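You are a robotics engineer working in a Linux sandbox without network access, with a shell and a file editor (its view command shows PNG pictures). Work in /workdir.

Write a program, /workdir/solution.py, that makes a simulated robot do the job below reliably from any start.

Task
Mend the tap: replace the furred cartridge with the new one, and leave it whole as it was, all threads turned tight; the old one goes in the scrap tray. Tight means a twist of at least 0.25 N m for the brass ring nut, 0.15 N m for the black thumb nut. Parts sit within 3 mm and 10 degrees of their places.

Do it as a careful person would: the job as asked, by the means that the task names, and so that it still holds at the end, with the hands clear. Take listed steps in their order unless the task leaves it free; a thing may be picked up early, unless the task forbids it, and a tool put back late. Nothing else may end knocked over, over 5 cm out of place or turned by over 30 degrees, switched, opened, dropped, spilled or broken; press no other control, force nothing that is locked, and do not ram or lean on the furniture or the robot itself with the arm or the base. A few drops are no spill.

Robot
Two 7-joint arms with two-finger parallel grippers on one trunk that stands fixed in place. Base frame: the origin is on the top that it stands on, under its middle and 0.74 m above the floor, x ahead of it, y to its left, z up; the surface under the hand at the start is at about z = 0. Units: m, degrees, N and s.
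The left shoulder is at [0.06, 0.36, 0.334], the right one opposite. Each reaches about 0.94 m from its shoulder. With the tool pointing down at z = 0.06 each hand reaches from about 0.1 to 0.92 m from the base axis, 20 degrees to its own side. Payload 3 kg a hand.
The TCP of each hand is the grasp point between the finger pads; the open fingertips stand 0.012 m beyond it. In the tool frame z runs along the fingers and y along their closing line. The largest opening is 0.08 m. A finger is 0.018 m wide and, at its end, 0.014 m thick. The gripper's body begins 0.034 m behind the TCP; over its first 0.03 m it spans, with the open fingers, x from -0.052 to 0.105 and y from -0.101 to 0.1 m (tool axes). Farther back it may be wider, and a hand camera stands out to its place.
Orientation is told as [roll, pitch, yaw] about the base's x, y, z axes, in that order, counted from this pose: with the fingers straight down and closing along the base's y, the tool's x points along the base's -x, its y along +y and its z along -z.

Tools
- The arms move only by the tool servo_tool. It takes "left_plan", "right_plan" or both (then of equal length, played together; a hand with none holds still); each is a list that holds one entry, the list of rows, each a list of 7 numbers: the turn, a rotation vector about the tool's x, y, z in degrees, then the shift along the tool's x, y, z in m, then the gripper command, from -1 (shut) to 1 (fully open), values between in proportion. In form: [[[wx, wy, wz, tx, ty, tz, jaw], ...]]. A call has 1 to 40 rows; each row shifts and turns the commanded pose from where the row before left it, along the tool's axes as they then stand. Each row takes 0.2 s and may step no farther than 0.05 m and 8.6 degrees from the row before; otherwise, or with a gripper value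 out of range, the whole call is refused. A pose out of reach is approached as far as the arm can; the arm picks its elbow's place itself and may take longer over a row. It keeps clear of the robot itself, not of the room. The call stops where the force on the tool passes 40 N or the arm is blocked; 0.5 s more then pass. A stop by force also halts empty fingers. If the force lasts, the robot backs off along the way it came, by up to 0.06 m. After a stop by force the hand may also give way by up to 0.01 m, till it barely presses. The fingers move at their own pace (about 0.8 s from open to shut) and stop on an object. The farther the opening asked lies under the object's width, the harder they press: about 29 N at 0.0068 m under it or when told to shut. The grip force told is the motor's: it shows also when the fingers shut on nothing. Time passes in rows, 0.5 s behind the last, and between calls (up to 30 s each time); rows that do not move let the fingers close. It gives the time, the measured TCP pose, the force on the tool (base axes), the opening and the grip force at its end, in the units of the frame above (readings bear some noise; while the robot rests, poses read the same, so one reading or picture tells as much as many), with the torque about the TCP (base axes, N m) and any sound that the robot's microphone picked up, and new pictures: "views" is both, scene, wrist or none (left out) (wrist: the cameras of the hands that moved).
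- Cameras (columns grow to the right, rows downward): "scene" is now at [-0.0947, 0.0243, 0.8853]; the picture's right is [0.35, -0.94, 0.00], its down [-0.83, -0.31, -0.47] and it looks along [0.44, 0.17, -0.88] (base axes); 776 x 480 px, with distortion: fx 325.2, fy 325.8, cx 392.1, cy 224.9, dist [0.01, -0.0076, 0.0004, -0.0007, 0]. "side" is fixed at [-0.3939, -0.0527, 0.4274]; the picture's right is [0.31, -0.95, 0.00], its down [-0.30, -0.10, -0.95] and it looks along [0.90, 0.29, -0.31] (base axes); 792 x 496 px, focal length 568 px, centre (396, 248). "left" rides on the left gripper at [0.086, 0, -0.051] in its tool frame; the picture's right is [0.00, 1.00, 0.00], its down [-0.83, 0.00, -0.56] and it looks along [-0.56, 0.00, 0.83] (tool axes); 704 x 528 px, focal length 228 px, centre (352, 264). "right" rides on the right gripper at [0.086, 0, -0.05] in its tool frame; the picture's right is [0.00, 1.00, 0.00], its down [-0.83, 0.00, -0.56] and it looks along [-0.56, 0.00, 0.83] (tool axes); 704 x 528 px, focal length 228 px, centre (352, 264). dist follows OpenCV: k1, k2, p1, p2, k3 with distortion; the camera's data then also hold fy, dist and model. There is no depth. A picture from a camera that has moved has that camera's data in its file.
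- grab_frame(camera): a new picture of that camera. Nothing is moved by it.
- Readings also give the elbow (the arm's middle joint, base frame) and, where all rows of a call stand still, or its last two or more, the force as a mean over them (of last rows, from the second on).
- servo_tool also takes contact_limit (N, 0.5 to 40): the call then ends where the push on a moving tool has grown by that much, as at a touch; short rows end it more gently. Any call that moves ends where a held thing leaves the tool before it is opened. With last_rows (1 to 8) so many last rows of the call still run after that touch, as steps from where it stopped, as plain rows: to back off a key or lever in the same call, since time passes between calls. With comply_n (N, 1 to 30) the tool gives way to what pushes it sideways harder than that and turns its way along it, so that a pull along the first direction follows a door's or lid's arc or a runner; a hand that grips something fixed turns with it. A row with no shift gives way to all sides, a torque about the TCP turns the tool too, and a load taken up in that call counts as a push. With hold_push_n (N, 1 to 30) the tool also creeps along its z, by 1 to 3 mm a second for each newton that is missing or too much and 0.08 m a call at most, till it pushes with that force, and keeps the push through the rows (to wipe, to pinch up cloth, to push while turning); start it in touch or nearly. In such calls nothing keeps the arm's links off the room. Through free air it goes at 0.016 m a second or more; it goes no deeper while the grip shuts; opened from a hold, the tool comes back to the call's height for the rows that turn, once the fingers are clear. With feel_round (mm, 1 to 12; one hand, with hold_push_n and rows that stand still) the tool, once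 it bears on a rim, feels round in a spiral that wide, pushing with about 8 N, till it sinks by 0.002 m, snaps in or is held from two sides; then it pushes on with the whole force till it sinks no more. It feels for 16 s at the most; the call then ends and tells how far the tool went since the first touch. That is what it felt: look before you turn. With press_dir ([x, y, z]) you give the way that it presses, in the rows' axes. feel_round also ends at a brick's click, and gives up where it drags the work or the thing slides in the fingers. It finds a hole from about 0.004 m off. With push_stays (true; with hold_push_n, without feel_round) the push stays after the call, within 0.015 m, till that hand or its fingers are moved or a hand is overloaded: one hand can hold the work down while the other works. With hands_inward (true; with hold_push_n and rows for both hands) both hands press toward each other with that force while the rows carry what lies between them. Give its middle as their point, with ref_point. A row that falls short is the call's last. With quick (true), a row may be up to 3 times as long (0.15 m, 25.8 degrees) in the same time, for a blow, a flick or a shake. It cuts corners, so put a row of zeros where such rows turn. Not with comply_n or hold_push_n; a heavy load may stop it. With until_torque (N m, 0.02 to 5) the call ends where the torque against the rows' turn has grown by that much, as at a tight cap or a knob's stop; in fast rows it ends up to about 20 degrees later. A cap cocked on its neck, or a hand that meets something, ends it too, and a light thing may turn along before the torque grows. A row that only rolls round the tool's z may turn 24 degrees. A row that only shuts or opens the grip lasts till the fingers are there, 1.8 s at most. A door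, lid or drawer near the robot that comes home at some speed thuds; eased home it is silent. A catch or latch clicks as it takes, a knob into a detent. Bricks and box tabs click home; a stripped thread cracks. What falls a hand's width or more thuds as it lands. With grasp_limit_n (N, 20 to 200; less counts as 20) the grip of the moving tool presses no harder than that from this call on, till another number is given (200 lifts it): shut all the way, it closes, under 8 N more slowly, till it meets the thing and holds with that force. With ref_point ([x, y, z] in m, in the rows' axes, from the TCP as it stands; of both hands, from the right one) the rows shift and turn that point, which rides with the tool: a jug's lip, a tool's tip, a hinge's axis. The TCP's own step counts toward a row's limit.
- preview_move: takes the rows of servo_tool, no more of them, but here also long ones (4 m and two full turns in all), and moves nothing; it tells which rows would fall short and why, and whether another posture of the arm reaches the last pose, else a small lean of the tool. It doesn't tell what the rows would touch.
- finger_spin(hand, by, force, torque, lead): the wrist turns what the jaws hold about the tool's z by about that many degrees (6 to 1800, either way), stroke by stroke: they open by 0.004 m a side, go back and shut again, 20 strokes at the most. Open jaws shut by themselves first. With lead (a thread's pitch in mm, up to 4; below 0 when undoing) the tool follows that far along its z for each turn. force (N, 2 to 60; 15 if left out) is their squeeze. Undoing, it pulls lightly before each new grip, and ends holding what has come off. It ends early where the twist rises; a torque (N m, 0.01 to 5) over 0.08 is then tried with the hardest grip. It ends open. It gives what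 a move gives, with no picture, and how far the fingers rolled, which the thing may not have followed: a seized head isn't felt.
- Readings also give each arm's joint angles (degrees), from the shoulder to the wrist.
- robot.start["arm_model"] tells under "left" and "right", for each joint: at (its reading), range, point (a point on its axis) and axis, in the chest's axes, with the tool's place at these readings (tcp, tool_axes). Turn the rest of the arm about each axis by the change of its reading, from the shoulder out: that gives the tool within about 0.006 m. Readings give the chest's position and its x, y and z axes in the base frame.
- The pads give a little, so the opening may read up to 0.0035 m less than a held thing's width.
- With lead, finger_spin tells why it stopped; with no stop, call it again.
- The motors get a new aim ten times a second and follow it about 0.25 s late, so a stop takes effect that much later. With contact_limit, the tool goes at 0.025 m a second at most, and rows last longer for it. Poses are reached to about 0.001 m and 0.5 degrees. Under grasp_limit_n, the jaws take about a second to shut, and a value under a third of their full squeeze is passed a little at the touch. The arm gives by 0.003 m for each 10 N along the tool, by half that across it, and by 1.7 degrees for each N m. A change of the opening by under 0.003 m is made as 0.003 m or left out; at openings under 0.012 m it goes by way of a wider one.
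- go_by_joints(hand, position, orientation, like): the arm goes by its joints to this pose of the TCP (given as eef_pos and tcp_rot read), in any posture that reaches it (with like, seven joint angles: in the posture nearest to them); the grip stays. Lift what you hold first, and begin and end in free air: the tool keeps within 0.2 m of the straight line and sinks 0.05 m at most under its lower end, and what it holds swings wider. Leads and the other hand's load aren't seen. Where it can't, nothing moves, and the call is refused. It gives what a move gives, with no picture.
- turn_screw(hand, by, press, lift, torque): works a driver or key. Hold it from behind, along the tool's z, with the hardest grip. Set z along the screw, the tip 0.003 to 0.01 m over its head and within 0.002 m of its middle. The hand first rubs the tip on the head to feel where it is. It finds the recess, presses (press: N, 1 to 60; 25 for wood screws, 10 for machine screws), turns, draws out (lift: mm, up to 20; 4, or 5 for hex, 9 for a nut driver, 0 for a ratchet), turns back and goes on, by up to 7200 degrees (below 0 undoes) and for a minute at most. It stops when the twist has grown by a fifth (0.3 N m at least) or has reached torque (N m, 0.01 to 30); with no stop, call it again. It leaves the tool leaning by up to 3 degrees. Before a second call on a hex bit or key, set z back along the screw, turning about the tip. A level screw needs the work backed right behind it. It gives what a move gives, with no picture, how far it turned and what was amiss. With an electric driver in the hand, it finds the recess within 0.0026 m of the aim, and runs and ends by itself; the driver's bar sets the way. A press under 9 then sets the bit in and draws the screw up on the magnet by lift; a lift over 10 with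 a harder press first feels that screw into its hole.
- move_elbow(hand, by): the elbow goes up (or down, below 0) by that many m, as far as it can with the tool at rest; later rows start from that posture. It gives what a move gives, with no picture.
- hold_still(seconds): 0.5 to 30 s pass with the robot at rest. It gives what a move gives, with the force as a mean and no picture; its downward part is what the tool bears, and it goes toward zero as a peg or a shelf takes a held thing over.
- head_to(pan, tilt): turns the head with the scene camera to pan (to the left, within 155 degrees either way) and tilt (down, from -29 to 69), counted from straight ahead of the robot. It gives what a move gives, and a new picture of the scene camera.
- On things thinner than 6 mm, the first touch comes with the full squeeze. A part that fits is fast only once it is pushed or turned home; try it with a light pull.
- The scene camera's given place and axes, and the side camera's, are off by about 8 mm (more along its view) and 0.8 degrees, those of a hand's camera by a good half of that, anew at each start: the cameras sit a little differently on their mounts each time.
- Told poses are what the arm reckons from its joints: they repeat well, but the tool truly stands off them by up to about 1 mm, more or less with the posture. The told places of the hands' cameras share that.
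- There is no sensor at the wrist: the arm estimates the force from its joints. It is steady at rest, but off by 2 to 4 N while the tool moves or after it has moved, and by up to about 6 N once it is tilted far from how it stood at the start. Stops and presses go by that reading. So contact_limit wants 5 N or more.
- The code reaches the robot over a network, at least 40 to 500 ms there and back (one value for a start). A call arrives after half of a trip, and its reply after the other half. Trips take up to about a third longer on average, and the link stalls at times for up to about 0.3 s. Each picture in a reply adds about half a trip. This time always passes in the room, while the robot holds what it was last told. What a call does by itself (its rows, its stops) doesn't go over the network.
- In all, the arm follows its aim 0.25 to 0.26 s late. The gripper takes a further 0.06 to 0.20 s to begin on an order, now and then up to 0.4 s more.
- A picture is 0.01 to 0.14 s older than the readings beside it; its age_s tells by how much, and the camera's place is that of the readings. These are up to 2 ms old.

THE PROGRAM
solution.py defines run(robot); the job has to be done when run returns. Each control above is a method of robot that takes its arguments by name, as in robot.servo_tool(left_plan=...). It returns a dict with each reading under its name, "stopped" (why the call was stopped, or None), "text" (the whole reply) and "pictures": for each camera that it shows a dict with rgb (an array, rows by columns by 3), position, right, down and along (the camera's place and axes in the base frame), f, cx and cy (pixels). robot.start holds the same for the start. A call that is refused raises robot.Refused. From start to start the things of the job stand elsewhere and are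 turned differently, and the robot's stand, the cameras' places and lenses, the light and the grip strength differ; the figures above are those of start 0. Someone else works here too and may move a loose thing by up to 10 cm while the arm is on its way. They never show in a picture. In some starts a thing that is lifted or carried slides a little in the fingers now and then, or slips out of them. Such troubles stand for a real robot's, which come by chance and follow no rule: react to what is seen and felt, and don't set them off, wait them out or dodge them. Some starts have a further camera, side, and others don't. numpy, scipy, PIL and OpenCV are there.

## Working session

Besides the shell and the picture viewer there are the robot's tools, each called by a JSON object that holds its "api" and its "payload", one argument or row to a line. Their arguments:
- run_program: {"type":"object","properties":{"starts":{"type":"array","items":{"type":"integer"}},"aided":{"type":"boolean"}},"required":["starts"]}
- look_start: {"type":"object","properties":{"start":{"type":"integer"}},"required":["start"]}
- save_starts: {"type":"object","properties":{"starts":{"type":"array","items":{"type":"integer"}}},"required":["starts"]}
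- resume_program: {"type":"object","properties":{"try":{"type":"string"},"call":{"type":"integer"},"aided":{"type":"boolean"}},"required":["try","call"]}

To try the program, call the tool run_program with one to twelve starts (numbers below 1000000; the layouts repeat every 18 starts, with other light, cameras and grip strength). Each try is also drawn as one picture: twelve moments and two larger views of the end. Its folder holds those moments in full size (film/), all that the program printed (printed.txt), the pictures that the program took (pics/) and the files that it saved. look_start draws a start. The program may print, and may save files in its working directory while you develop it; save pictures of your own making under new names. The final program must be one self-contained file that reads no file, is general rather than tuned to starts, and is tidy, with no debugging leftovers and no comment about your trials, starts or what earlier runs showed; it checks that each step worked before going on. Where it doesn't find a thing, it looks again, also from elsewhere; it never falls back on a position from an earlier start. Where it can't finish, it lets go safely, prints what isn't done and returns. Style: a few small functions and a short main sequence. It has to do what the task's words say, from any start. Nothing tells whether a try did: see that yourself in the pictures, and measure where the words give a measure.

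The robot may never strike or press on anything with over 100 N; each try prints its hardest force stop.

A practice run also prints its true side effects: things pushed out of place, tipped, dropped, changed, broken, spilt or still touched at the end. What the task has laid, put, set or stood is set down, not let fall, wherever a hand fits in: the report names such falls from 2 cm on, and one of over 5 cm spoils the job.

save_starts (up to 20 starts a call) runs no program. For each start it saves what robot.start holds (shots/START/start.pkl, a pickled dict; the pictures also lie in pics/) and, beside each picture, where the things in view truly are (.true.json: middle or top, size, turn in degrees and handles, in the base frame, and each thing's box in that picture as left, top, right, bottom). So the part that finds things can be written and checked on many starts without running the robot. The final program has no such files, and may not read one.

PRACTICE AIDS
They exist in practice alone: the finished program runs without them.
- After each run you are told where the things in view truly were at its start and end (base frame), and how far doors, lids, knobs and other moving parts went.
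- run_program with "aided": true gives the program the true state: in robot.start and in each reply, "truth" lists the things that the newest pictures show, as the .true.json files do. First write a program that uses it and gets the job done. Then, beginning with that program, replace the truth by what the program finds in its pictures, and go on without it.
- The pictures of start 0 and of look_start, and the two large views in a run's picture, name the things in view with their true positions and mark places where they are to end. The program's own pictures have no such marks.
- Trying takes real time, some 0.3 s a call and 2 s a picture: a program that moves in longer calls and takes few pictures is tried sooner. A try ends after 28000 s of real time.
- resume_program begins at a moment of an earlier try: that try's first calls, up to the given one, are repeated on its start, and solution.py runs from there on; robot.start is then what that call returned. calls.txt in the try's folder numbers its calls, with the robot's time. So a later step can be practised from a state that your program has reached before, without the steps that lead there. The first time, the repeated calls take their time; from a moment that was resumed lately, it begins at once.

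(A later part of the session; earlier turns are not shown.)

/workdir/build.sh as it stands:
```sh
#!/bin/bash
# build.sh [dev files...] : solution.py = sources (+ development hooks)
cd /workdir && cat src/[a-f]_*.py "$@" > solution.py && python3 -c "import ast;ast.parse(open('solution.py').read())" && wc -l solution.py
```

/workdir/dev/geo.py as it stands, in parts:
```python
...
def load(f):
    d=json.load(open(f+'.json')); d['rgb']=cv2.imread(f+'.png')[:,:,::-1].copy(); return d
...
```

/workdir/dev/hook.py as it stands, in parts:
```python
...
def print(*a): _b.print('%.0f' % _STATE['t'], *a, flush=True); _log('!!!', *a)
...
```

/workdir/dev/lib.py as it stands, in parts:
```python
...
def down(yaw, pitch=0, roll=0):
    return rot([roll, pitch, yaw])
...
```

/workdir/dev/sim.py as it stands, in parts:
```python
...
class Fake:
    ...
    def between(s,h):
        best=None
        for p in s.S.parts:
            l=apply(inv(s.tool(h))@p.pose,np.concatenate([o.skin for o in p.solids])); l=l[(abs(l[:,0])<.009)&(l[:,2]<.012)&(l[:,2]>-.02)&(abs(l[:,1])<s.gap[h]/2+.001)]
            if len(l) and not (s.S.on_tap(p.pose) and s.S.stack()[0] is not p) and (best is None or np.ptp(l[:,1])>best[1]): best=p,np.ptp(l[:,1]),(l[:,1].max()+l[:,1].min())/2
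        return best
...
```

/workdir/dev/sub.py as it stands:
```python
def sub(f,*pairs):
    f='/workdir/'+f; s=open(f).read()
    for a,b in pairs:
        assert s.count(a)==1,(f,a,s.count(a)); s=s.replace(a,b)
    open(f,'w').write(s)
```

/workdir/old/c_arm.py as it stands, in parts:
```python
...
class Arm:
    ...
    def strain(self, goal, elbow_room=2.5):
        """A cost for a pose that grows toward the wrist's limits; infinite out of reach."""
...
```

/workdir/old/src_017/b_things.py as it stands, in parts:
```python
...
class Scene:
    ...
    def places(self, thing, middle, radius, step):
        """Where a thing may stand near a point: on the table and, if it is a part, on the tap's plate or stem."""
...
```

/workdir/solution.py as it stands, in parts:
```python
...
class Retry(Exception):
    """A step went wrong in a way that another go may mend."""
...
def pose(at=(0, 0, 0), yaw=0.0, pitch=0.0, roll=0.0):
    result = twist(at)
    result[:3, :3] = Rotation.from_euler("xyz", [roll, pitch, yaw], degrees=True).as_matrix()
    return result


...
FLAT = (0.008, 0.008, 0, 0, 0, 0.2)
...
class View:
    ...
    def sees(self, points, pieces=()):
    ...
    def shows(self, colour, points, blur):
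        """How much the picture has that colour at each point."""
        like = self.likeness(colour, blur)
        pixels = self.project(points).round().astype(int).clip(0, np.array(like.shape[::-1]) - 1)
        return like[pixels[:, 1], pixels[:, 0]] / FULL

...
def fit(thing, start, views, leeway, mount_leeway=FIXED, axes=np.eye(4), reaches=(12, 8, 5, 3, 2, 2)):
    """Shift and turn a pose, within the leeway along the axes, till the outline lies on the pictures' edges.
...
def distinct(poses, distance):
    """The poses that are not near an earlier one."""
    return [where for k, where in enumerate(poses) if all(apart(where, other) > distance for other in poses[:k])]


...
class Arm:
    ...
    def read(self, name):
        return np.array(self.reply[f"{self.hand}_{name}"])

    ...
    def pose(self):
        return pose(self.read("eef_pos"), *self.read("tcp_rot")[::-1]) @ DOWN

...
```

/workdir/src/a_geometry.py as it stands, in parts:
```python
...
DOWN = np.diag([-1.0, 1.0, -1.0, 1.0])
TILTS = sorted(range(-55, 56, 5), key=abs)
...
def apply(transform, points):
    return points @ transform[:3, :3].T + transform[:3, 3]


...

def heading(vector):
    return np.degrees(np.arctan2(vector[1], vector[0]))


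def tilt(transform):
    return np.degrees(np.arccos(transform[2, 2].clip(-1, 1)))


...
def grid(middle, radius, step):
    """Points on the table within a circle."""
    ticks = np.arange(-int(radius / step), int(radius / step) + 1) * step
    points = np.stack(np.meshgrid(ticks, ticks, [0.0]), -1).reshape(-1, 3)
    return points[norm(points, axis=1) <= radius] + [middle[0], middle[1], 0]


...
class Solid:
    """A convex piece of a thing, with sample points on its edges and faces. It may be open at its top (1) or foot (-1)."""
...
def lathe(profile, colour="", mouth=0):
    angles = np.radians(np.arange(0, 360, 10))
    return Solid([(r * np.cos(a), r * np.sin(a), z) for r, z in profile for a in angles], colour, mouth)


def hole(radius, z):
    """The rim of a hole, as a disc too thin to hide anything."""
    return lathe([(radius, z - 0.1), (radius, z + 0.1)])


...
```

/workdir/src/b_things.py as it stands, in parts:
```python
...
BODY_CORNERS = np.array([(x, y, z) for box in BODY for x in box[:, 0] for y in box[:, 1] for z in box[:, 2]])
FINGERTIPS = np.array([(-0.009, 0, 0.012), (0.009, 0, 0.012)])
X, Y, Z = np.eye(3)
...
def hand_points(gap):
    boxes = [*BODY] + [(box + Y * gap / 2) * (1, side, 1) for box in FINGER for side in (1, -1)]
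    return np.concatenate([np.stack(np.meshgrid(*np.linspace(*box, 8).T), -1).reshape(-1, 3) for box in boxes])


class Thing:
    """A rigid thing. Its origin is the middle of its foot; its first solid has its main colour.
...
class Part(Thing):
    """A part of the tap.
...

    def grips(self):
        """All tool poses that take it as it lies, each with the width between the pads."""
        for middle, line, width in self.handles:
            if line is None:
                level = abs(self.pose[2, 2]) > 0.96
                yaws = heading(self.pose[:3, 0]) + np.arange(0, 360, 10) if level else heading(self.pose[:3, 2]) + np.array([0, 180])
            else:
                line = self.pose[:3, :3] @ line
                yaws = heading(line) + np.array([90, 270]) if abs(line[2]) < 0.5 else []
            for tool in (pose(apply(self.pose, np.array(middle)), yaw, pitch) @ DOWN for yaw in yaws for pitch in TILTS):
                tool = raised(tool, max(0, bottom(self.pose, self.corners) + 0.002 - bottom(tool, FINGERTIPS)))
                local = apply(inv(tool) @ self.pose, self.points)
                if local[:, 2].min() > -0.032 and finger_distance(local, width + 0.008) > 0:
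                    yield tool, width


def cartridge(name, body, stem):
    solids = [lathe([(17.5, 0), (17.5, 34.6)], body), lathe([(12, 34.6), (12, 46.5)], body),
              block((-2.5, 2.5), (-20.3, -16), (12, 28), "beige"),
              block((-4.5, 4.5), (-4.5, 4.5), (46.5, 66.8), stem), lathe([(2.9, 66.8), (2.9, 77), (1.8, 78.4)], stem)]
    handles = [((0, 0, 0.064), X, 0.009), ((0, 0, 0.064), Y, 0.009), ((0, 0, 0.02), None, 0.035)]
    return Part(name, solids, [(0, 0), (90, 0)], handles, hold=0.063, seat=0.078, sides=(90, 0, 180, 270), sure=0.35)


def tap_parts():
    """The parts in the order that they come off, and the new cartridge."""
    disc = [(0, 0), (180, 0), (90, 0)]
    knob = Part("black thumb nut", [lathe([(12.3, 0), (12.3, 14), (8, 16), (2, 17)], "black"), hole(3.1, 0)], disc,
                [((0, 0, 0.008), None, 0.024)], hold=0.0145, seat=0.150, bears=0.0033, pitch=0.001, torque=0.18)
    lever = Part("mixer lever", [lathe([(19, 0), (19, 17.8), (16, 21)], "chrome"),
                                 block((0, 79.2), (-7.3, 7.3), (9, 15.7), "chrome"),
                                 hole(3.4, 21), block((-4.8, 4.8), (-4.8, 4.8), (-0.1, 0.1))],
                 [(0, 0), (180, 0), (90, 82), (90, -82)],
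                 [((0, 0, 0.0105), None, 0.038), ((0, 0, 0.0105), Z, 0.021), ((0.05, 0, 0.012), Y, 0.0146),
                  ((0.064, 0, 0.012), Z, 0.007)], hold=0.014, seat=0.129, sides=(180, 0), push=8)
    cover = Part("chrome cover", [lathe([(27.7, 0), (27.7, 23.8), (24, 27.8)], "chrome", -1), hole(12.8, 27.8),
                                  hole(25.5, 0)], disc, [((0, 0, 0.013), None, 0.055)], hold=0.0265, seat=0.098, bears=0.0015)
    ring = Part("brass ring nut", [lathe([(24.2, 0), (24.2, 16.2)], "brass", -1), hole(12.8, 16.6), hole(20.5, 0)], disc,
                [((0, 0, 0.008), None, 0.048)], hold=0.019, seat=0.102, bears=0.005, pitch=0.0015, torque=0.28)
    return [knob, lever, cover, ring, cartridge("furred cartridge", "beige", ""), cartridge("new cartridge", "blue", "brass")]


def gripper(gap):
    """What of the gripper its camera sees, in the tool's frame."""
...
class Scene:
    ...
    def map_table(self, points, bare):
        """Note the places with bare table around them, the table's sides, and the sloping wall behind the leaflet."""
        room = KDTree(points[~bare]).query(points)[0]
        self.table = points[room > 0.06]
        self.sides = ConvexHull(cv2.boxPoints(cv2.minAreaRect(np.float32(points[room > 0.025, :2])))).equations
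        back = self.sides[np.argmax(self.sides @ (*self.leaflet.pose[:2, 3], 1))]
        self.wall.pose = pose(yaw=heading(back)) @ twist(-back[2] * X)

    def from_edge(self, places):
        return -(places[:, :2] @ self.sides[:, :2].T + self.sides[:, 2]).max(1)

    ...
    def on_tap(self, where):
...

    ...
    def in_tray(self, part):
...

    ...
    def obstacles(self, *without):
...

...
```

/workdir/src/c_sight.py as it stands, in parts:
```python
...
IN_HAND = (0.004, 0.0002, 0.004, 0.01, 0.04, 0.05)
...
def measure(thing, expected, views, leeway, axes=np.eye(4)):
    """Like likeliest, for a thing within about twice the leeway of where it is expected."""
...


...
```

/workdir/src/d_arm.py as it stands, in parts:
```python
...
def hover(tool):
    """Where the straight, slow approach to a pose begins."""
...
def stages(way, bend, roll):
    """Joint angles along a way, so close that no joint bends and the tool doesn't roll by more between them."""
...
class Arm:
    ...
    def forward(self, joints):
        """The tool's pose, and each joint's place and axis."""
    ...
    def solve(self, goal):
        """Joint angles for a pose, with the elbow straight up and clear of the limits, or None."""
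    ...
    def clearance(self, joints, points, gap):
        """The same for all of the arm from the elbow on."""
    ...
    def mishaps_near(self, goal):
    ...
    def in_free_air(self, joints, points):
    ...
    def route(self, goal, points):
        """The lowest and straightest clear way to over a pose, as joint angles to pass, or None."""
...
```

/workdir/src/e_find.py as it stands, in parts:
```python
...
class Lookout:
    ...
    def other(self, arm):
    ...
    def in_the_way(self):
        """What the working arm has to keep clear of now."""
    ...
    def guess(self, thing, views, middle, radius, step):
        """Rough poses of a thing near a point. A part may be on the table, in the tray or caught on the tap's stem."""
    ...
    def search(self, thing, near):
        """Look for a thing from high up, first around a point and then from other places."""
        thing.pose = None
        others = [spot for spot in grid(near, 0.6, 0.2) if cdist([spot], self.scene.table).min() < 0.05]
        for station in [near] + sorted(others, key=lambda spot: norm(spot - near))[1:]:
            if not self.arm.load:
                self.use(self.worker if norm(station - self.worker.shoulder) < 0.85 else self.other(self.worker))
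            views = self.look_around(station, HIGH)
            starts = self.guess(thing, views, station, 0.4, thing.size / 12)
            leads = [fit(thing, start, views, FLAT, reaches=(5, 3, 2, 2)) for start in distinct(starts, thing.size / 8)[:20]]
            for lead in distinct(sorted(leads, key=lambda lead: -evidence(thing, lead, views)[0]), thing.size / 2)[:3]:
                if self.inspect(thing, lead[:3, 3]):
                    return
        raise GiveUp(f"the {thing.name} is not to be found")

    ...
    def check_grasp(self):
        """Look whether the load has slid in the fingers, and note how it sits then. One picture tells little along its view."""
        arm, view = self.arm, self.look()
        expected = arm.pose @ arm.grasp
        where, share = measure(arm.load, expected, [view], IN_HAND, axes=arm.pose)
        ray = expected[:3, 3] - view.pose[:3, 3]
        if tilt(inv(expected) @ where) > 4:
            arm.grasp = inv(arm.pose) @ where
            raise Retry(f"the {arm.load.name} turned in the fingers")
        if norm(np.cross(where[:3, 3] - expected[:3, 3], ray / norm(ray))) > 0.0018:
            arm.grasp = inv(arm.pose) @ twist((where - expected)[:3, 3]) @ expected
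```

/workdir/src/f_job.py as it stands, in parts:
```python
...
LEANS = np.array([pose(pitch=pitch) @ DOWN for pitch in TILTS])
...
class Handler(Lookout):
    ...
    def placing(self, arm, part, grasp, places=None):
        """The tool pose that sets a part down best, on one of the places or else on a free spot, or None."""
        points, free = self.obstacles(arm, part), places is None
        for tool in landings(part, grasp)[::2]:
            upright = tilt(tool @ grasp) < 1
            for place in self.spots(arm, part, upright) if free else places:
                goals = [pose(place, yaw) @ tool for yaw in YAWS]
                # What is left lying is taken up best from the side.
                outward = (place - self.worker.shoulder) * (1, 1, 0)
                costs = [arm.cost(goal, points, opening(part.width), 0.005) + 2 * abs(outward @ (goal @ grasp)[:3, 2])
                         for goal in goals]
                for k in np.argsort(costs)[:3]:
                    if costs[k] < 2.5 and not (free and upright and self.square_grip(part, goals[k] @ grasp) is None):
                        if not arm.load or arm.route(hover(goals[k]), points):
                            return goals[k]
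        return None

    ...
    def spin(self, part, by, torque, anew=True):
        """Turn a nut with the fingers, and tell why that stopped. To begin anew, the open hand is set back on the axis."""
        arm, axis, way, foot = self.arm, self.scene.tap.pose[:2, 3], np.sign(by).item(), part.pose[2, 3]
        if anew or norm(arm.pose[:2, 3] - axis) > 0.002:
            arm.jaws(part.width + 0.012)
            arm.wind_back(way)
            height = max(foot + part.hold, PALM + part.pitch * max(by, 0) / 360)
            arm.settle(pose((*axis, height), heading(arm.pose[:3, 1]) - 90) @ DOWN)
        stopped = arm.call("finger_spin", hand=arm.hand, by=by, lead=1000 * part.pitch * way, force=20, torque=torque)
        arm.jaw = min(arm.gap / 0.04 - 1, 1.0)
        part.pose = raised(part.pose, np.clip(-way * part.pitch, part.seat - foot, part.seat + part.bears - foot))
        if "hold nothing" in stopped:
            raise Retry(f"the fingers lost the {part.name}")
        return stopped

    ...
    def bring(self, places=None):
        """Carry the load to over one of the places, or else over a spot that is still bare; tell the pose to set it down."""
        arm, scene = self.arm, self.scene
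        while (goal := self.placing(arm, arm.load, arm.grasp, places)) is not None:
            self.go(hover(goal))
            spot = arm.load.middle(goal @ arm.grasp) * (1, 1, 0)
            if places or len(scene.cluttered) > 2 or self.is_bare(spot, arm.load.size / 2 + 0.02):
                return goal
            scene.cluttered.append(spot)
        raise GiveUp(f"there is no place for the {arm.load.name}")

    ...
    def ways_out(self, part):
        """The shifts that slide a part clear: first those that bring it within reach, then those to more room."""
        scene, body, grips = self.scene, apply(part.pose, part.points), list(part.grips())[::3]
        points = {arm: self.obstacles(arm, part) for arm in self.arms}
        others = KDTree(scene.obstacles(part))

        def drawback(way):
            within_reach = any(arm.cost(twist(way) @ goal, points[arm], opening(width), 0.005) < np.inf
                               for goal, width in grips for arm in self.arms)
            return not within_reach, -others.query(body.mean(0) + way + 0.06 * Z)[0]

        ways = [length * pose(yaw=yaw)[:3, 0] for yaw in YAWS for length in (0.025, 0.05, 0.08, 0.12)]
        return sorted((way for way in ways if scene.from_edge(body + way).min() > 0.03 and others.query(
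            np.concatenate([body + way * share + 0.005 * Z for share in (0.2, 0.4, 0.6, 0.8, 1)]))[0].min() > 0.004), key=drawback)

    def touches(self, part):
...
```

{"api": "resume_program", "payload": {
  "try": "029_start139",
  "call": 284,
  "aided": true
}}

```text
start 139: the program ran to its end; ended at 3505 s after 1543 calls; force stops 7, the hardest at 50 N; side effects: mixer nut is still touched; picture: runs/038_start139/film.png
truly, at the start (base frame, m): cartridge middle [0.084, -0.163, 0.04], turned 69.0 degrees; mixer lever middle [0.34, -0.212, 0.139], turned -45.0 degrees; chrome cover middle [0.318, -0.191, 0.112], turned -45.0 degrees; black thumb nut middle [0.318, -0.191, 0.158], turned -45.0 degrees; mixer scrap top [0.495, -0.382, 0.004], turned -45.0 degrees; leaflet middle [0.566, -0.01, 0.133], turned -61.0 degrees; scrap tray middle [0.495, -0.382, 0.015], turned -45.0 degrees
truly, at the end (base frame, m): cartridge middle [0.317, -0.192, 0.118], turned -45.0 degrees; mixer lever middle [0.388, -0.535, 0.011], turned -109.0 degrees; brass ring nut middle [0.318, -0.191, 0.115], turned 68.0 degrees; chrome cover middle [0.269, -0.055, 0.014], turned -18.0 degrees; black thumb nut middle [0.188, -0.014, 0.009], turned 111.0 degrees; furred cartridge middle [0.496, -0.381, 0.044], turned -72.0 degrees; scrap tray middle [0.495, -0.382, 0.015], turned -45.0 degrees; leaflet middle [0.566, -0.01, 0.133], turned -61.0 degrees
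start [ 318.  -191.4  135.4] 48.6 [ 0.1 -0.9  0.5]
```

```bash
cd /workdir; f=$(ls -d runs/*_start139 | tail -1)/rows.txt; head -12 $f; wc -l $f; grep -c stuck $f; grep "passed" $f | head -40
```

```text
0 0.0225 128.5 [ 318.2 -191.1  129. ] |  |  | changed by as much as was 
1 0.0178 123.7 [ 317.6 -190.4  124.6] |  |  | changed by as much as was 
2 0.0225 128.0 [ 318.4 -191.1  128.7] |  |  | changed by as much as was 
3 0.0178 123.7 [ 318.3 -191.   124.3] |  |  | changed by as much as was 
4 0.0225 128.8 [ 318.4 -190.9  129.1] |  |  | changed by as much as was 
5 0.0178 124.5 [ 318.3 -191.3  124.8] |  |  | changed by as much as was 
6 0.0225 128.9 [ 318.5 -191.1  129.7] |  |  | changed by as much as was 
7 0.0178 123.8 [ 318.  -190.6  124.4] |  |  | changed by as much as was 
8 stuck
9 0.0178 124.1 [ 318.  -190.9  124.2] |  |  | changed by as much as was 
10 0.0225 128.7 [ 318.8 -191.6  129. ] |  |  | changed by as much as was 
11 0.0178 123.9 [ 317.8 -191.1  124.6] |  |  | changed by as much as was 
300 runs/038_start139/rows.txt
5
79 0.0178 123.8 [ 318.3 -191.1  124. ] |  |  | passed its limit at 50 N (
89 0.0178 123.8 [ 318.4 -191.   124. ] |  |  | passed its limit at 47 N (
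105 0.0178 123.8 [ 317.8 -190.4  124.1] |  |  | passed its limit at 49 N (
150 0.0225 128.1 [ 317.9 -190.7  128.6] |  |  | passed its limit at 40 N (
189 0.0178 123.9 [ 318.2 -190.8  124.6] |  |  | passed its limit at 40 N (
275 0.0178 124.4 [ 318.1 -190.9  124.9] |  |  | passed its limit at 40 N (
```

```bash
cd /workdir && python3 - <<'E'
exec(open('/workdir/dev/sub.py').read())
sub('src/f_job.py',
('''        if "hold nothing" in stopped:
            raise Retry(f"the fingers lost the {part.name}")
''','''        if "hold nothing" in stopped or "passed its limit" in stopped or norm(arm.pose[:2, 3] - axis) > 0.006:
            raise Retry(f"the fingers lost the {part.name}")
'''))
E
./build.sh; python3 -m pyflakes solution.py 2>&1 | head; awk 'length>120{n++} length>130{m++} END{print n, m}' solution.py; awk 'length>120{print FILENAME":"FNR": "$0}' src/*.py; grep -il crack runs/0[23]*/log.txt
```

```text
1464 solution.py
python3.13: No module named pyflakes
29 5
src/a_geometry.py:91:     """A convex piece of a thing, with sample points on its edges and faces. It may be open at its top (1) or foot (-1)."""
src/b_things.py:87:                 yaws = heading(self.pose[:3, 0]) + np.arange(0, 360, 10) if level else heading(self.pose[:3, 2]) + np.array([0, 180])
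src/b_things.py:91:             for tool in (pose(apply(self.pose, np.array(middle)), yaw, pitch) @ DOWN for yaw in yaws for pitch in TILTS):
src/b_things.py:118:                                   hole(25.5, 0)], disc, [((0, 0, 0.013), None, 0.055)], hold=0.0265, seat=0.098, bears=0.0015)
src/b_things.py:119:     ring = Part("brass ring nut", [lathe([(24.2, 0), (24.2, 16.2)], "brass", -1), hole(12.8, 16.6), hole(20.5, 0)], disc,
src/b_things.py:121:     return [knob, lever, cover, ring, cartridge("furred cartridge", "beige", ""), cartridge("new cartridge", "blue", "brass")]
src/b_things.py:154:         self.leaflet = Thing("leaflet", [Solid([(x, y, z) for x in (-210, 210) for y, z in ((-96, 0), (38, 265), (96, 0))],
src/b_things.py:186:         points = apply(inv(self.tap.pose) @ where, thing.points) if thing in self.parts and not self.on_tap(where) else Z[None]
src/b_things.py:228:             return pose(where[:3, 3], heading((self.tap if thing.pose is None else thing).pose[:3, 0]), roll=tilt(where))
src/d_arm.py:113:         shoulder = self.shoulder + np.r_[np.outer((-0.07, 0.07), self.forward(joints)[2][1]), np.outer((0, -0.1, -0.2), Z)]
src/d_arm.py:115:         return np.concatenate([apply(tool, hand), *(balls[:, None] + 0.07 * spokes), *(shoulder[:, None] + 0.1 * spokes)])
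src/d_arm.py:136:         if high is None or self.clearance(high, points, gap) < 0.022 or self.solve(between(goal, hover(goal), 0.5)) is None:
src/d_arm.py:141:         return strain.clip(0).sum() + abs(high[6] - self.read("joint angles")[6]) / 400 + 2 * self.mishaps_near(hover(goal))
src/d_arm.py:241:             if all(joints is not None for joints in way) and all(self.in_free_air(joints, points) for joints in stages(way, 4, 10)):
src/e_find.py:51:         stations = np.concatenate([grid(at, 0.24, 0.04) + z * Z for z in height + np.arange(-0.12, 0.2, 0.04) if z > 0.11])
src/e_find.py:54:             for goal in (pose(station, heading(station - arm.shoulder) + arm.side * roll) @ DOWN for station in stations):
src/e_find.py:79:         starts = [where for way in (0, 1, 2) for where in [where for where in found if round(tilt(where) / 90) == way][:6]]
src/e_find.py:141:             scene.map_table(points, np.any([view.sees(points) & (view.shows("table", points, 2) > 0.3) for view in views], 0))
src/e_find.py:172:             leads = [fit(thing, start, views, FLAT, reaches=(5, 3, 2, 2)) for start in distinct(starts, thing.size / 8)[:20]]
src/e_find.py:190:         """Look whether the load has slid in the fingers, and note how it sits then. One picture tells little along its view."""
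src/f_job.py:17:     load, tips, body = [(LEANS[:, 2, :3] @ points.T).min(1) for points in (apply(grasp, part.corners), FINGERTIPS, BODY_CORNERS)]
src/f_job.py:40:         """Free places for an arm in the worker's easy reach. Best are those with room, near the tap, away from its spout."""
src/f_job.py:43:         free, roomy = [KDTree(scene.obstacles(*without)[:, :2]).query(places[:, :2])[0] for without in ([part], scene.parts)]
src/f_job.py:93:         for _, arm, goal, width in sorted(islice((option for option in costed if option[0] < np.inf), 12), key=lambda option: option[0]):
src/f_job.py:124:         """Turn a nut with the fingers, and tell why that stopped. To begin anew, the open hand is set back on the axis."""
src/f_job.py:151:         """Carry the load to over one of the places, or else over a spot that is still bare; tell the pose to set it down."""
src/f_job.py:182:                             and taker.route(hover(goal), np.r_[points, hand]) and giver.route(offer, self.in_the_way())):
src/f_job.py:210:             np.concatenate([body + way * share + 0.005 * Z for share in (0.2, 0.4, 0.6, 0.8, 1)]))[0].min() > 0.004), key=drawback)
src/f_job.py:245:         loose = [other for other in scene.parts if other is not part and not scene.on_tap(other.pose) and not scene.in_tray(other)]
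```

```bash
cd /workdir && rm -rf old/src_before_tidy && cp -r src old/src_before_tidy && python3 - <<'E'
exec(open('/workdir/dev/sub.py').read())
sub('src/a_geometry.py',
('"""A convex piece of a thing, with sample points on its edges and faces. It may be open at its top (1) or foot (-1)."""',
 '"""A convex piece of a thing, with points on its edges and faces. It may be open at its top (1) or foot (-1)."""'),
('''def heading(vector):''','''def on_table(point):
    return np.array([point[0], point[1], 0.0])


def heading(vector):'''),
('<= radius] + [middle[0], middle[1], 0]','<= radius] + on_table(middle)'))
sub('src/b_things.py',
('''    def grips(self):
        """All tool poses that take it as it lies, each with the width between the pads."""
        for middle, line, width in self.handles:
            if line is None:
                level = abs(self.pose[2, 2]) > 0.96
                yaws = heading(self.pose[:3, 0]) + np.arange(0, 360, 10) if level else heading(self.pose[:3, 2]) + np.array([0, 180])
            else:
                line = self.pose[:3, :3] @ line
                yaws = heading(line) + np.array([90, 270]) if abs(line[2]) < 0.5 else []
            for tool in (pose(apply(self.pose, np.array(middle)), yaw, pitch) @ DOWN for yaw in yaws for pitch in TILTS):
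''','''    def grip_yaws(self, line):
        """The tool's headings that take a handle with this closing line as the part lies."""
        if line is not None:
            line = self.pose[:3, :3] @ line
            return heading(line) + np.array([90, 270]) if abs(line[2]) < 0.5 else []
        if abs(self.pose[2, 2]) > 0.96:
            return heading(self.pose[:3, 0]) + np.arange(0, 360, 10)
        return heading(self.pose[:3, 2]) + np.array([0, 180])

    def grips(self):
        """All tool poses that take it as it lies, each with the width between the pads."""
        for middle, line, width in self.handles:
            for yaw, pitch in product(self.grip_yaws(line), TILTS):
                tool = pose(apply(self.pose, np.array(middle)), yaw, pitch) @ DOWN
'''),
('''    cover = Part("chrome cover", [lathe([(27.7, 0), (27.7, 23.8), (24, 27.8)], "chrome", -1), hole(12.8, 27.8),
                                  hole(25.5, 0)], disc, [((0, 0, 0.013), None, 0.055)], hold=0.0265, seat=0.098, bears=0.0015)
    ring = Part("brass ring nut", [lathe([(24.2, 0), (24.2, 16.2)], "brass", -1), hole(12.8, 16.6), hole(20.5, 0)], disc,
                [((0, 0, 0.008), None, 0.048)], hold=0.019, seat=0.102, bears=0.005, pitch=0.0015, torque=0.28)
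    return [knob, lever, cover, ring, cartridge("furred cartridge", "beige", ""), cartridge("new cartridge", "blue", "brass")]
''','''    cover = Part("chrome cover",
                 [lathe([(27.7, 0), (27.7, 23.8), (24, 27.8)], "chrome", -1), hole(12.8, 27.8), hole(25.5, 0)],
                 disc, [((0, 0, 0.013), None, 0.055)], hold=0.0265, seat=0.098, bears=0.0015)
    ring = Part("brass ring nut", [lathe([(24.2, 0), (24.2, 16.2)], "brass", -1), hole(12.8, 16.6), hole(20.5, 0)],
                disc, [((0, 0, 0.008), None, 0.048)], hold=0.019, seat=0.102, bears=0.005, pitch=0.0015, torque=0.28)
    old, new = cartridge("furred cartridge", "beige", ""), cartridge("new cartridge", "blue", "brass")
    return [knob, lever, cover, ring, old, new]
'''),
('''        self.leaflet = Thing("leaflet", [Solid([(x, y, z) for x in (-210, 210) for y, z in ((-96, 0), (38, 265), (96, 0))],
                                               "white")], yaws=range(0, 360, 10), sure=0.25)
''','''        tent = [(x, y, z) for x in (-210, 210) for y, z in ((-96, 0), (38, 265), (96, 0))]
        self.leaflet = Thing("leaflet", [Solid(tent, "white")], yaws=range(0, 360, 10), sure=0.25)
'''),
('''        points = apply(inv(self.tap.pose) @ where, thing.points) if thing in self.parts and not self.on_tap(where) else Z[None]
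''','''        if thing not in self.parts or self.on_tap(where):
            return True
        points = apply(inv(self.tap.pose) @ where, thing.points)
'''),
('''            return pose(where[:3, 3], heading((self.tap if thing.pose is None else thing).pose[:3, 0]), roll=tilt(where))
''','''            before = self.tap.pose if thing.pose is None else thing.pose
            return pose(where[:3, 3], heading(before[:3, 0]), roll=tilt(where))
'''))
sub('src/d_arm.py',
('''        shoulder = self.shoulder + np.r_[np.outer((-0.07, 0.07), self.forward(joints)[2][1]), np.outer((0, -0.1, -0.2), Z)]
        hand, spokes = hand_points(self.gap), Rotation.create_group("I").apply(X)
        return np.concatenate([apply(tool, hand), *(balls[:, None] + 0.07 * spokes), *(shoulder[:, None] + 0.1 * spokes)])
''','''        hinge = self.forward(joints)[2][1]
        shoulder = self.shoulder + np.r_[np.outer((-0.07, 0.07), hinge), np.outer((0, -0.1, -0.2), Z)]
        hand, spokes = apply(tool, hand_points(self.gap)), Rotation.create_group("I").apply(X)
        return np.concatenate([hand, *(balls[:, None] + 0.07 * spokes), *(shoulder[:, None] + 0.1 * spokes)])
'''),
('''        if high is None or self.clearance(high, points, gap) < 0.022 or self.solve(between(goal, hover(goal), 0.5)) is None:
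            return np.inf
        if any(self.clearance(joints, points, gap) < margin for joints in np.linspace(low, high, 4, endpoint=False)):
            return np.inf
''','''        if high is None or self.clearance(high, points, gap) < 0.022:
            return np.inf
        if self.solve(between(goal, hover(goal), 0.5)) is None or any(
                self.clearance(joints, points, gap) < margin for joints in np.linspace(low, high, 4, endpoint=False)):
            return np.inf
'''),
('''        return strain.clip(0).sum() + abs(high[6] - self.read("joint angles")[6]) / 400 + 2 * self.mishaps_near(hover(goal))
''','''        roll = abs(high[6] - self.read("joint angles")[6])
        return strain.clip(0).sum() + roll / 400 + 2 * self.mishaps_near(hover(goal))
'''),
('''            if all(joints is not None for joints in way) and all(self.in_free_air(joints, points) for joints in stages(way, 4, 10)):
                return way
''','''            if any(joints is None for joints in way):
                continue
            if all(self.in_free_air(joints, points) for joints in stages(way, 4, 10)):
                return way
'''))
sub('src/e_find.py',
('''        stations = np.concatenate([grid(at, 0.24, 0.04) + z * Z for z in height + np.arange(-0.12, 0.2, 0.04) if z > 0.11])
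''','''        levels = height + np.arange(-0.12, 0.2, 0.04)
        stations = np.concatenate([grid(at, 0.24, 0.04) + z * Z for z in levels if z > 0.11])
'''),
('''            for goal in (pose(station, heading(station - arm.shoulder) + arm.side * roll) @ DOWN for station in stations):
''','''            for station in stations:
                goal = pose(station, heading(station - arm.shoulder) + arm.side * roll) @ DOWN
'''),
('''        starts = [where for way in (0, 1, 2) for where in [where for where in found if round(tilt(where) / 90) == way][:6]]
''','''        ways_up = [[where for where in found if round(tilt(where) / 90) == way] for way in (0, 1, 2)]
        starts = [where for alike in ways_up for where in alike[:6]]
'''),
('''            scene.map_table(points, np.any([view.sees(points) & (view.shows("table", points, 2) > 0.3) for view in views], 0))
''','''            bare = [view.sees(points) & (view.shows("table", points, 2) > 0.3) for view in views]
            scene.map_table(points, np.any(bare, axis=0))
'''),
('''            starts = self.guess(thing, views, station, 0.4, thing.size / 12)
            leads = [fit(thing, start, views, FLAT, reaches=(5, 3, 2, 2)) for start in distinct(starts, thing.size / 8)[:20]]
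''','''            starts = distinct(self.guess(thing, views, station, 0.4, thing.size / 12), thing.size / 8)
            leads = [fit(thing, start, views, FLAT, reaches=(5, 3, 2, 2)) for start in starts[:20]]
'''),
('"""Look whether the load has slid in the fingers, and note how it sits then. One picture tells little along its view."""',
 '"""Look whether the load has slid in the fingers, across the line of sight, and note how it sits then."""'))
sub('src/f_job.py',
('''    load, tips, body = [(LEANS[:, 2, :3] @ points.T).min(1) for points in (apply(grasp, part.corners), FINGERTIPS, BODY_CORNERS)]
''','''    load, tips, body = [(LEANS[:, 2, :3] @ points.T).min(1)
                        for points in (apply(grasp, part.corners), FINGERTIPS, BODY_CORNERS)]
'''),
('''"""Free places for an arm in the worker's easy reach. Best are those with room, near the tap, away from its spout."""''',
 '''"""Free places for an arm in the worker's easy reach: best with room, near the tap and away from its spout."""'''),
('''        free, roomy = [KDTree(scene.obstacles(*without)[:, :2]).query(places[:, :2])[0] for without in ([part], scene.parts)]
''','''        free, roomy = [KDTree(scene.obstacles(*without)[:, :2]).query(places[:, :2])[0]
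                       for without in ([part], scene.parts)]
'''),
('outward = (place - self.worker.shoulder) * (1, 1, 0)','outward = on_table(place - self.worker.shoulder)'),
('spot = arm.load.middle(goal @ arm.grasp) * (1, 1, 0)','spot = on_table(arm.load.middle(goal @ arm.grasp))'),
('''        for _, arm, goal, width in sorted(islice((option for option in costed if option[0] < np.inf), 12), key=lambda option: option[0]):
''','''        reachable = islice((option for option in costed if option[0] < np.inf), 12)
        for _, arm, goal, width in sorted(reachable, key=lambda option: option[0]):
'''),
('"""Turn a nut with the fingers, and tell why that stopped. To begin anew, the open hand is set back on the axis."""',
 '"""Turn a nut with the fingers, and tell why that stopped. Anew, the open hand is first set on the axis."""'),
('"""Carry the load to over one of the places, or else over a spot that is still bare; tell the pose to set it down."""',
 '"""Carry the load to over one of the places, or else over a bare spot; tell the pose to set it down."""'),
('''                            and taker.route(hover(goal), np.r_[points, hand]) and giver.route(offer, self.in_the_way())):
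''','''                            and taker.route(hover(goal), np.r_[points, hand])
                            and giver.route(offer, self.in_the_way())):
'''),
('''        def drawback(way):
''','''        def is_clear(way):
            swept = np.concatenate([body + way * share + 0.005 * Z for share in (0.2, 0.4, 0.6, 0.8, 1)])
            return scene.from_edge(body + way).min() > 0.03 and others.query(swept)[0].min() > 0.004

        def drawback(way):
'''),
('''        return sorted((way for way in ways if scene.from_edge(body + way).min() > 0.03 and others.query(
            np.concatenate([body + way * share + 0.005 * Z for share in (0.2, 0.4, 0.6, 0.8, 1)]))[0].min() > 0.004), key=drawback)
''','''        return sorted(filter(is_clear, ways), key=drawback)
'''),
('''        loose = [other for other in scene.parts if other is not part and not scene.on_tap(other.pose) and not scene.in_tray(other)]
''','''        loose = [other for other in scene.parts
                 if other is not part and not scene.on_tap(other.pose) and not scene.in_tray(other)]
'''))
E
./build.sh; awk 'length>120{print FILENAME":"FNR": "$0}' src/*.py; python3 - <<'E'
import ast,collections
src=open('/workdir/solution.py').read(); t=ast.parse(src)
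names=collections.Counter()
for n in ast.walk(t):
    if isinstance(n,ast.Name) and isinstance(n.ctx,ast.Load): names[n.id]+=1
    if isinstance(n,ast.Attribute) and isinstance(n.ctx,ast.Load): names[n.attr]+=1
for n in ast.walk(t):
    if isinstance(n,(ast.FunctionDef,ast.ClassDef)) and not names[n.name]: print('unused def',n.name)
    if isinstance(n,ast.alias) and not names[n.asname or n.name]: print('unused import',n.name)
    if isinstance(n,ast.Attribute) and isinstance(n.ctx,ast.Store) and not names[n.attr]: print('unused attr',n.attr)
    if isinstance(n,ast.FunctionDef):
        st={x.id for x in ast.walk(n) if isinstance(x,ast.Name) and isinstance(x.ctx,ast.Store)}|{a.arg for a in n.args.args}
        ld={x.id for x in ast.walk(n) if isinstance(x,ast.Name) and isinstance(x.ctx,ast.Load)}
        if st-ld-{'_','self'}: print(n.name,st-ld-{'_','self'})
E
./build.sh dev/hook.py; timeout 500 python3 dev/sim.py 0 3 0.1 0.1 2>&1 | tail -20
```

```text
1494 solution.py
unused def run
check_grasp {'share'}
1565 solution.py
0 OK t 672 cpu 87 events 4
1 OK t 574 cpu 54 events 1
2 OK t 530 cpu 67 events 1
3 OK t 614 cpu 71 events 1
```

```bash
cd /workdir && python3 - <<'E'
exec(open('/workdir/dev/sub.py').read())
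sub('src/e_find.py',('where, share = measure(arm.load, expected, [view], IN_HAND, axes=arm.pose)','where, _ = measure(arm.load, expected, [view], IN_HAND, axes=arm.pose)'))
E
./build.sh dev/hook.py
```

```text
1565 solution.py
```

{"api": "run_program", "payload": {
  "starts": [170,171,172,173,174,175,176,177,178,179,180,181]
}}

```text
start 170: the program ran to its end; ended at 1117 s after 385 calls; force stops 0; side effects: none; picture: runs/039_start170/film.png
truly, at the start (base frame, m): cartridge middle [0.265, -0.092, 0.04], turned 12.0 degrees; mixer lever middle [0.34, -0.212, 0.139], turned -45.0 degrees; chrome cover middle [0.318, -0.191, 0.112], turned -45.0 degrees; black thumb nut middle [0.318, -0.191, 0.158], turned -45.0 degrees; mixer scrap top [0.495, -0.382, 0.004], turned -45.0 degrees; leaflet middle [0.581, -0.022, 0.133], turned -30.0 degrees; scrap tray middle [0.495, -0.382, 0.015], turned -45.0 degrees
truly, at the end (base frame, m): cartridge middle [0.317, -0.192, 0.117], turned -45.0 degrees; mixer lever middle [0.34, -0.213, 0.139], turned -46.0 degrees; chrome cover middle [0.318, -0.191, 0.112], turned -45.0 degrees; black thumb nut middle [0.318, -0.191, 0.158], turned 74.0 degrees; furred cartridge middle [0.495, -0.382, 0.044], turned -90.0 degrees; mixer scrap top [0.495, -0.382, 0.004], turned -45.0 degrees; leaflet middle [0.581, -0.022, 0.133], turned -30.0 degrees; scrap tray middle [0.495, -0.382, 0.015], turned -45.0 degrees
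869 Trying again: the jaws did not get what they were to take.
915 Trying again: the black thumb nut is not where it was.
1111 The tap is mended.

start 171: the program ran to its end; ended at 912 s after 296 calls; force stops 0; side effects: none; picture: runs/039_start171/film.png
truly, at the start (base frame, m): cartridge middle [0.47, 0.339, 0.04], turned 40.0 degrees; mixer lever middle [0.353, 0.226, 0.139], turned -135.0 degrees; chrome cover middle [0.375, 0.247, 0.112], turned -135.0 degrees; black thumb nut middle [0.375, 0.247, 0.158], turned -135.0 degrees; mixer scrap top [0.184, 0.071, 0.004], turned -135.0 degrees; leaflet middle [0.494, -0.022, 0.133], turned -128.0 degrees
truly, at the end (base frame, m): cartridge middle [0.374, 0.248, 0.117], turned -135.0 degrees; mixer lever middle [0.353, 0.226, 0.139], turned -135.0 degrees; chrome cover middle [0.375, 0.247, 0.112], turned -136.0 degrees; black thumb nut middle [0.375, 0.247, 0.158], turned -69.0 degrees; furred cartridge middle [0.184, 0.071, 0.044], turned 180.0 degrees; mixer scrap top [0.184, 0.071, 0.004], turned -135.0 degrees; leaflet middle [0.494, -0.022, 0.133], turned -128.0 degrees; scrap tray middle [0.184, 0.071, 0.015], turned -135.0 degrees
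906 The tap is mended.

start 172: the program ran to its end; ended at 1032 s after 360 calls; force stops 1, the hardest at 40 N; side effects: none; picture: runs/039_start172/film.png
truly, at the start (base frame, m): cartridge middle [0.22, -0.266, 0.04], turned -53.0 degrees; mixer lever middle [0.34, -0.212, 0.139], turned -45.0 degrees; chrome cover middle [0.318, -0.191, 0.112], turned -45.0 degrees; black thumb nut middle [0.318, -0.191, 0.158], turned -45.0 degrees; mixer scrap top [0.495, -0.382, 0.004], turned -45.0 degrees; leaflet middle [0.592, -0.084, 0.133], turned -27.0 degrees; scrap tray middle [0.495, -0.382, 0.015], turned -45.0 degrees
truly, at the end (base frame, m): cartridge middle [0.317, -0.192, 0.117], turned -45.0 degrees; mixer lever middle [0.34, -0.212, 0.139], turned -45.0 degrees; chrome cover middle [0.318, -0.191, 0.112], turned -45.0 degrees; black thumb nut middle [0.318, -0.191, 0.158], turned 156.0 degrees; mixer scrap top [0.495, -0.382, 0.004], turned -45.0 degrees; leaflet middle [0.592, -0.084, 0.133], turned -27.0 degrees; scrap tray middle [0.495, -0.382, 0.015], turned -45.0 degrees
588 Trying again: the fingers met something on the way down.
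634 Trying again: the brass ring nut is not where it was.
1027 The tap is mended.

start 173: the program ran to its end; ended at 891 s after 288 calls; force stops 0; side effects: none; picture: runs/039_start173/film.png
truly, at the start (base frame, m): cartridge middle [0.511, 0.407, 0.04], turned 29.0 degrees; mixer lever middle [0.353, 0.226, 0.139], turned -135.0 degrees; chrome cover middle [0.375, 0.247, 0.112], turned -135.0 degrees; black thumb nut middle [0.375, 0.247, 0.158], turned -135.0 degrees; mixer scrap top [0.184, 0.071, 0.004], turned -135.0 degrees; leaflet middle [0.606, 0.057, 0.133], turned -140.0 degrees
truly, at the end (base frame, m): cartridge middle [0.374, 0.248, 0.117], turned -135.0 degrees; mixer lever middle [0.353, 0.225, 0.139], turned -135.0 degrees; chrome cover middle [0.375, 0.247, 0.112], turned -135.0 degrees; black thumb nut middle [0.375, 0.247, 0.158], turned -55.0 degrees; furred cartridge middle [0.184, 0.071, 0.044], turned -180.0 degrees; mixer scrap top [0.184, 0.071, 0.004], turned -135.0 degrees; leaflet middle [0.606, 0.057, 0.133], turned -140.0 degrees; scrap tray middle [0.184, 0.071, 0.015], turned -135.0 degrees
886 The tap is mended.

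start 174: the program ran to its end; ended at 1223 s after 418 calls; force stops 0; side effects: none; picture: runs/039_start174/film.png
truly, at the start (base frame, m): cartridge middle [0.433, 0.15, 0.04], turned -156.0 degrees; mixer lever middle [0.353, 0.226, 0.139], turned -135.0 degrees; chrome cover middle [0.375, 0.247, 0.112], turned -135.0 degrees; black thumb nut middle [0.375, 0.247, 0.158], turned -135.0 degrees; mixer scrap top [0.184, 0.071, 0.004], turned -135.0 degrees; leaflet middle [0.676, 0.07, 0.133], turned -136.0 degrees
truly, at the end (base frame, m): cartridge middle [0.374, 0.248, 0.117], turned -134.0 degrees; mixer lever middle [0.353, 0.225, 0.139], turned -134.0 degrees; chrome cover middle [0.375, 0.247, 0.112], turned -135.0 degrees; black thumb nut middle [0.375, 0.247, 0.158], turned -51.0 degrees; furred cartridge middle [0.184, 0.071, 0.044], turned -180.0 degrees; mixer scrap top [0.184, 0.071, 0.004], turned -135.0 degrees; scrap tray middle [0.184, 0.071, 0.015], turned -135.0 degrees; leaflet middle [0.676, 0.07, 0.133], turned -136.0 degrees
848 Trying again: the mixer lever slipped.
1217 The tap is mended.

start 175: the program ran to its end; ended at 995 s after 347 calls; force stops 0; side effects: none; picture: runs/039_start175/film.png
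truly, at the start (base frame, m): cartridge middle [0.084, -0.163, 0.04], turned 69.0 degrees; mixer lever middle [0.34, -0.212, 0.139], turned -45.0 degrees; chrome cover middle [0.318, -0.191, 0.112], turned -45.0 degrees; black thumb nut middle [0.318, -0.191, 0.158], turned -45.0 degrees; mixer scrap top [0.495, -0.382, 0.004], turned -45.0 degrees; leaflet middle [0.566, -0.01, 0.133], turned -61.0 degrees; scrap tray middle [0.495, -0.382, 0.015], turned -45.0 degrees
truly, at the end (base frame, m): cartridge middle [0.317, -0.192, 0.117], turned -48.0 degrees; mixer lever middle [0.339, -0.214, 0.139], turned -48.0 degrees; chrome cover middle [0.318, -0.191, 0.112], turned -45.0 degrees; black thumb nut middle [0.318, -0.191, 0.158], turned 56.0 degrees; furred cartridge middle [0.495, -0.381, 0.044], turned -72.0 degrees; mixer scrap top [0.495, -0.382, 0.004], turned -45.0 degrees; leaflet middle [0.566, -0.01, 0.133], turned -61.0 degrees; scrap tray middle [0.495, -0.382, 0.015], turned -45.0 degrees
989 The tap is mended.

start 176: the program ran to its end; ended at 1000 s after 332 calls; force stops 0; side effects: none; picture: runs/039_start176/film.png
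truly, at the start (base frame, m): cartridge middle [0.447, 0.387, 0.04], turned -95.0 degrees; mixer lever middle [0.353, 0.226, 0.139], turned -135.0 degrees; chrome cover middle [0.375, 0.247, 0.112], turned -135.0 degrees; black thumb nut middle [0.375, 0.247, 0.158], turned -135.0 degrees; mixer scrap top [0.184, 0.071, 0.004], turned -135.0 degrees; leaflet middle [0.581, 0.06, 0.133], turned -123.0 degrees
truly, at the end (base frame, m): cartridge middle [0.374, 0.248, 0.117], turned -136.0 degrees; mixer lever middle [0.353, 0.226, 0.139], turned -136.0 degrees; chrome cover middle [0.375, 0.247, 0.112], turned -135.0 degrees; black thumb nut middle [0.375, 0.247, 0.158], turned -67.0 degrees; furred cartridge middle [0.185, 0.07, 0.044], turned -179.0 degrees; mixer scrap top [0.184, 0.071, 0.004], turned -135.0 degrees; leaflet middle [0.581, 0.06, 0.133], turned -123.0 degrees; scrap tray middle [0.184, 0.071, 0.015], turned -135.0 degrees
514 Trying again: the new cartridge slipped.
994 The tap is mended.

start 177: the program ran to its end; ended at 996 s after 339 calls; force stops 0; side effects: none; picture: runs/039_start177/film.png
truly, at the start (base frame, m): cartridge middle [0.15, -0.081, 0.04], turned 14.0 degrees; mixer lever middle [0.34, -0.212, 0.139], turned -45.0 degrees; chrome cover middle [0.318, -0.191, 0.112], turned -45.0 degrees; black thumb nut middle [0.318, -0.191, 0.158], turned -45.0 degrees; mixer scrap top [0.495, -0.382, 0.004], turned -45.0 degrees; leaflet middle [0.625, -0.032, 0.133], turned -35.0 degrees; scrap tray middle [0.495, -0.382, 0.015], turned -45.0 degrees
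truly, at the end (base frame, m): cartridge middle [0.317, -0.192, 0.117], turned -45.0 degrees; mixer lever middle [0.34, -0.213, 0.139], turned -45.0 degrees; chrome cover middle [0.318, -0.191, 0.112], turned -44.0 degrees; black thumb nut middle [0.318, -0.191, 0.158], turned 53.0 degrees; furred cartridge middle [0.495, -0.382, 0.044], turned -72.0 degrees; mixer scrap top [0.495, -0.382, 0.004], turned -45.0 degrees; scrap tray middle [0.495, -0.382, 0.015], turned -45.0 degrees; leaflet middle [0.625, -0.032, 0.133], turned -35.0 degrees
506 Trying again: the new cartridge slipped.
597 Trying again: the new cartridge is not on its seat.
991 The tap is mended.

start 178: the program ran to its end; ended at 1123 s after 373 calls; force stops 0; side effects: none; picture: runs/039_start178/film.png
truly, at the start (base frame, m): cartridge middle [0.341, 0.376, 0.04], turned 54.0 degrees; mixer lever middle [0.318, 0.19, 0.139], turned -135.0 degrees; chrome cover middle [0.339, 0.212, 0.112], turned -135.0 degrees; black thumb nut middle [0.339, 0.212, 0.158], turned -135.0 degrees; mixer scrap top [0.148, 0.035, 0.004], turned -135.0 degrees; leaflet middle [0.539, 0.08, 0.133], turned -148.0 degrees
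truly, at the end (base frame, m): cartridge middle [0.339, 0.213, 0.117], turned -135.0 degrees; mixer lever middle [0.317, 0.191, 0.139], turned -136.0 degrees; chrome cover middle [0.339, 0.212, 0.112], turned -104.0 degrees; black thumb nut middle [0.339, 0.212, 0.158], turned -45.0 degrees; furred cartridge middle [0.148, 0.034, 0.044], turned 144.0 degrees; mixer scrap top [0.149, 0.035, 0.004], turned -135.0 degrees; leaflet middle [0.539, 0.08, 0.133], turned -148.0 degrees; scrap tray middle [0.149, 0.035, 0.015], turned -135.0 degrees
823 Trying again: the jaws did not get what they were to take.
870 Trying again: the chrome cover is not where it was.
1117 The tap is mended.

start 179: the program ran to its end; ended at 899 s after 308 calls; force stops 0; side effects: none; picture: runs/039_start179/film.png
truly, at the start (base frame, m): cartridge middle [0.559, 0.327, 0.04], turned 173.0 degrees; mixer lever middle [0.318, 0.19, 0.139], turned -135.0 degrees; chrome cover middle [0.339, 0.212, 0.112], turned -135.0 degrees; black thumb nut middle [0.339, 0.212, 0.158], turned -135.0 degrees; mixer scrap top [0.148, 0.035, 0.004], turned -135.0 degrees; leaflet middle [0.592, -0.053, 0.133], turned -134.0 degrees
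truly, at the end (base frame, m): cartridge middle [0.339, 0.213, 0.117], turned -135.0 degrees; mixer lever middle [0.318, 0.19, 0.139], turned -135.0 degrees; chrome cover middle [0.339, 0.212, 0.112], turned -135.0 degrees; black thumb nut middle [0.339, 0.212, 0.158], turned -52.0 degrees; furred cartridge middle [0.148, 0.034, 0.044], turned 144.0 degrees; mixer scrap top [0.149, 0.035, 0.004], turned -135.0 degrees; scrap tray middle [0.149, 0.035, 0.015], turned -135.0 degrees; leaflet middle [0.592, -0.053, 0.133], turned -134.0 degrees
893 The tap is mended.

start 180: the program ran to its end; ended at 942 s after 310 calls; force stops 0; side effects: none; picture: runs/039_start180/film.png
truly, at the start (base frame, m): cartridge middle [0.409, 0.372, 0.04], turned 160.0 degrees; mixer lever middle [0.353, 0.226, 0.139], turned -135.0 degrees; chrome cover middle [0.375, 0.247, 0.112], turned -135.0 degrees; black thumb nut middle [0.375, 0.247, 0.158], turned -135.0 degrees; mixer scrap top [0.184, 0.071, 0.004], turned -135.0 degrees; leaflet middle [0.581, 0.045, 0.133], turned -122.0 degrees
truly, at the end (base frame, m): cartridge middle [0.374, 0.248, 0.117], turned -135.0 degrees; mixer lever middle [0.353, 0.225, 0.139], turned -135.0 degrees; chrome cover middle [0.375, 0.247, 0.112], turned -135.0 degrees; black thumb nut middle [0.375, 0.247, 0.158], turned -54.0 degrees; furred cartridge middle [0.184, 0.069, 0.044], turned -180.0 degrees; mixer scrap top [0.184, 0.071, 0.004], turned -135.0 degrees; leaflet middle [0.581, 0.045, 0.133], turned -122.0 degrees; scrap tray middle [0.184, 0.071, 0.015], turned -135.0 degrees
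936 The tap is mended.

start 181: the program ran to its end; ended at 875 s after 300 calls; force stops 0; side effects: none; picture: runs/039_start181/film.png
truly, at the start (base frame, m): cartridge middle [0.425, 0.401, 0.04], turned 69.0 degrees; mixer lever middle [0.353, 0.226, 0.139], turned -135.0 degrees; chrome cover middle [0.375, 0.247, 0.112], turned -135.0 degrees; black thumb nut middle [0.375, 0.247, 0.158], turned -135.0 degrees; mixer scrap top [0.184, 0.071, 0.004], turned -135.0 degrees; leaflet middle [0.588, 0.072, 0.133], turned -152.0 degrees
truly, at the end (base frame, m): cartridge middle [0.374, 0.248, 0.117], turned -135.0 degrees; mixer lever middle [0.353, 0.225, 0.139], turned -135.0 degrees; chrome cover middle [0.375, 0.247, 0.112], turned -135.0 degrees; black thumb nut middle [0.375, 0.247, 0.158], turned -69.0 degrees; furred cartridge middle [0.184, 0.071, 0.044], turned 179.0 degrees; mixer scrap top [0.184, 0.071, 0.004], turned -135.0 degrees; leaflet middle [0.588, 0.072, 0.133], turned -152.0 degrees; scrap tray middle [0.184, 0.071, 0.015], turned -135.0 degrees
870 The tap is mended.
```

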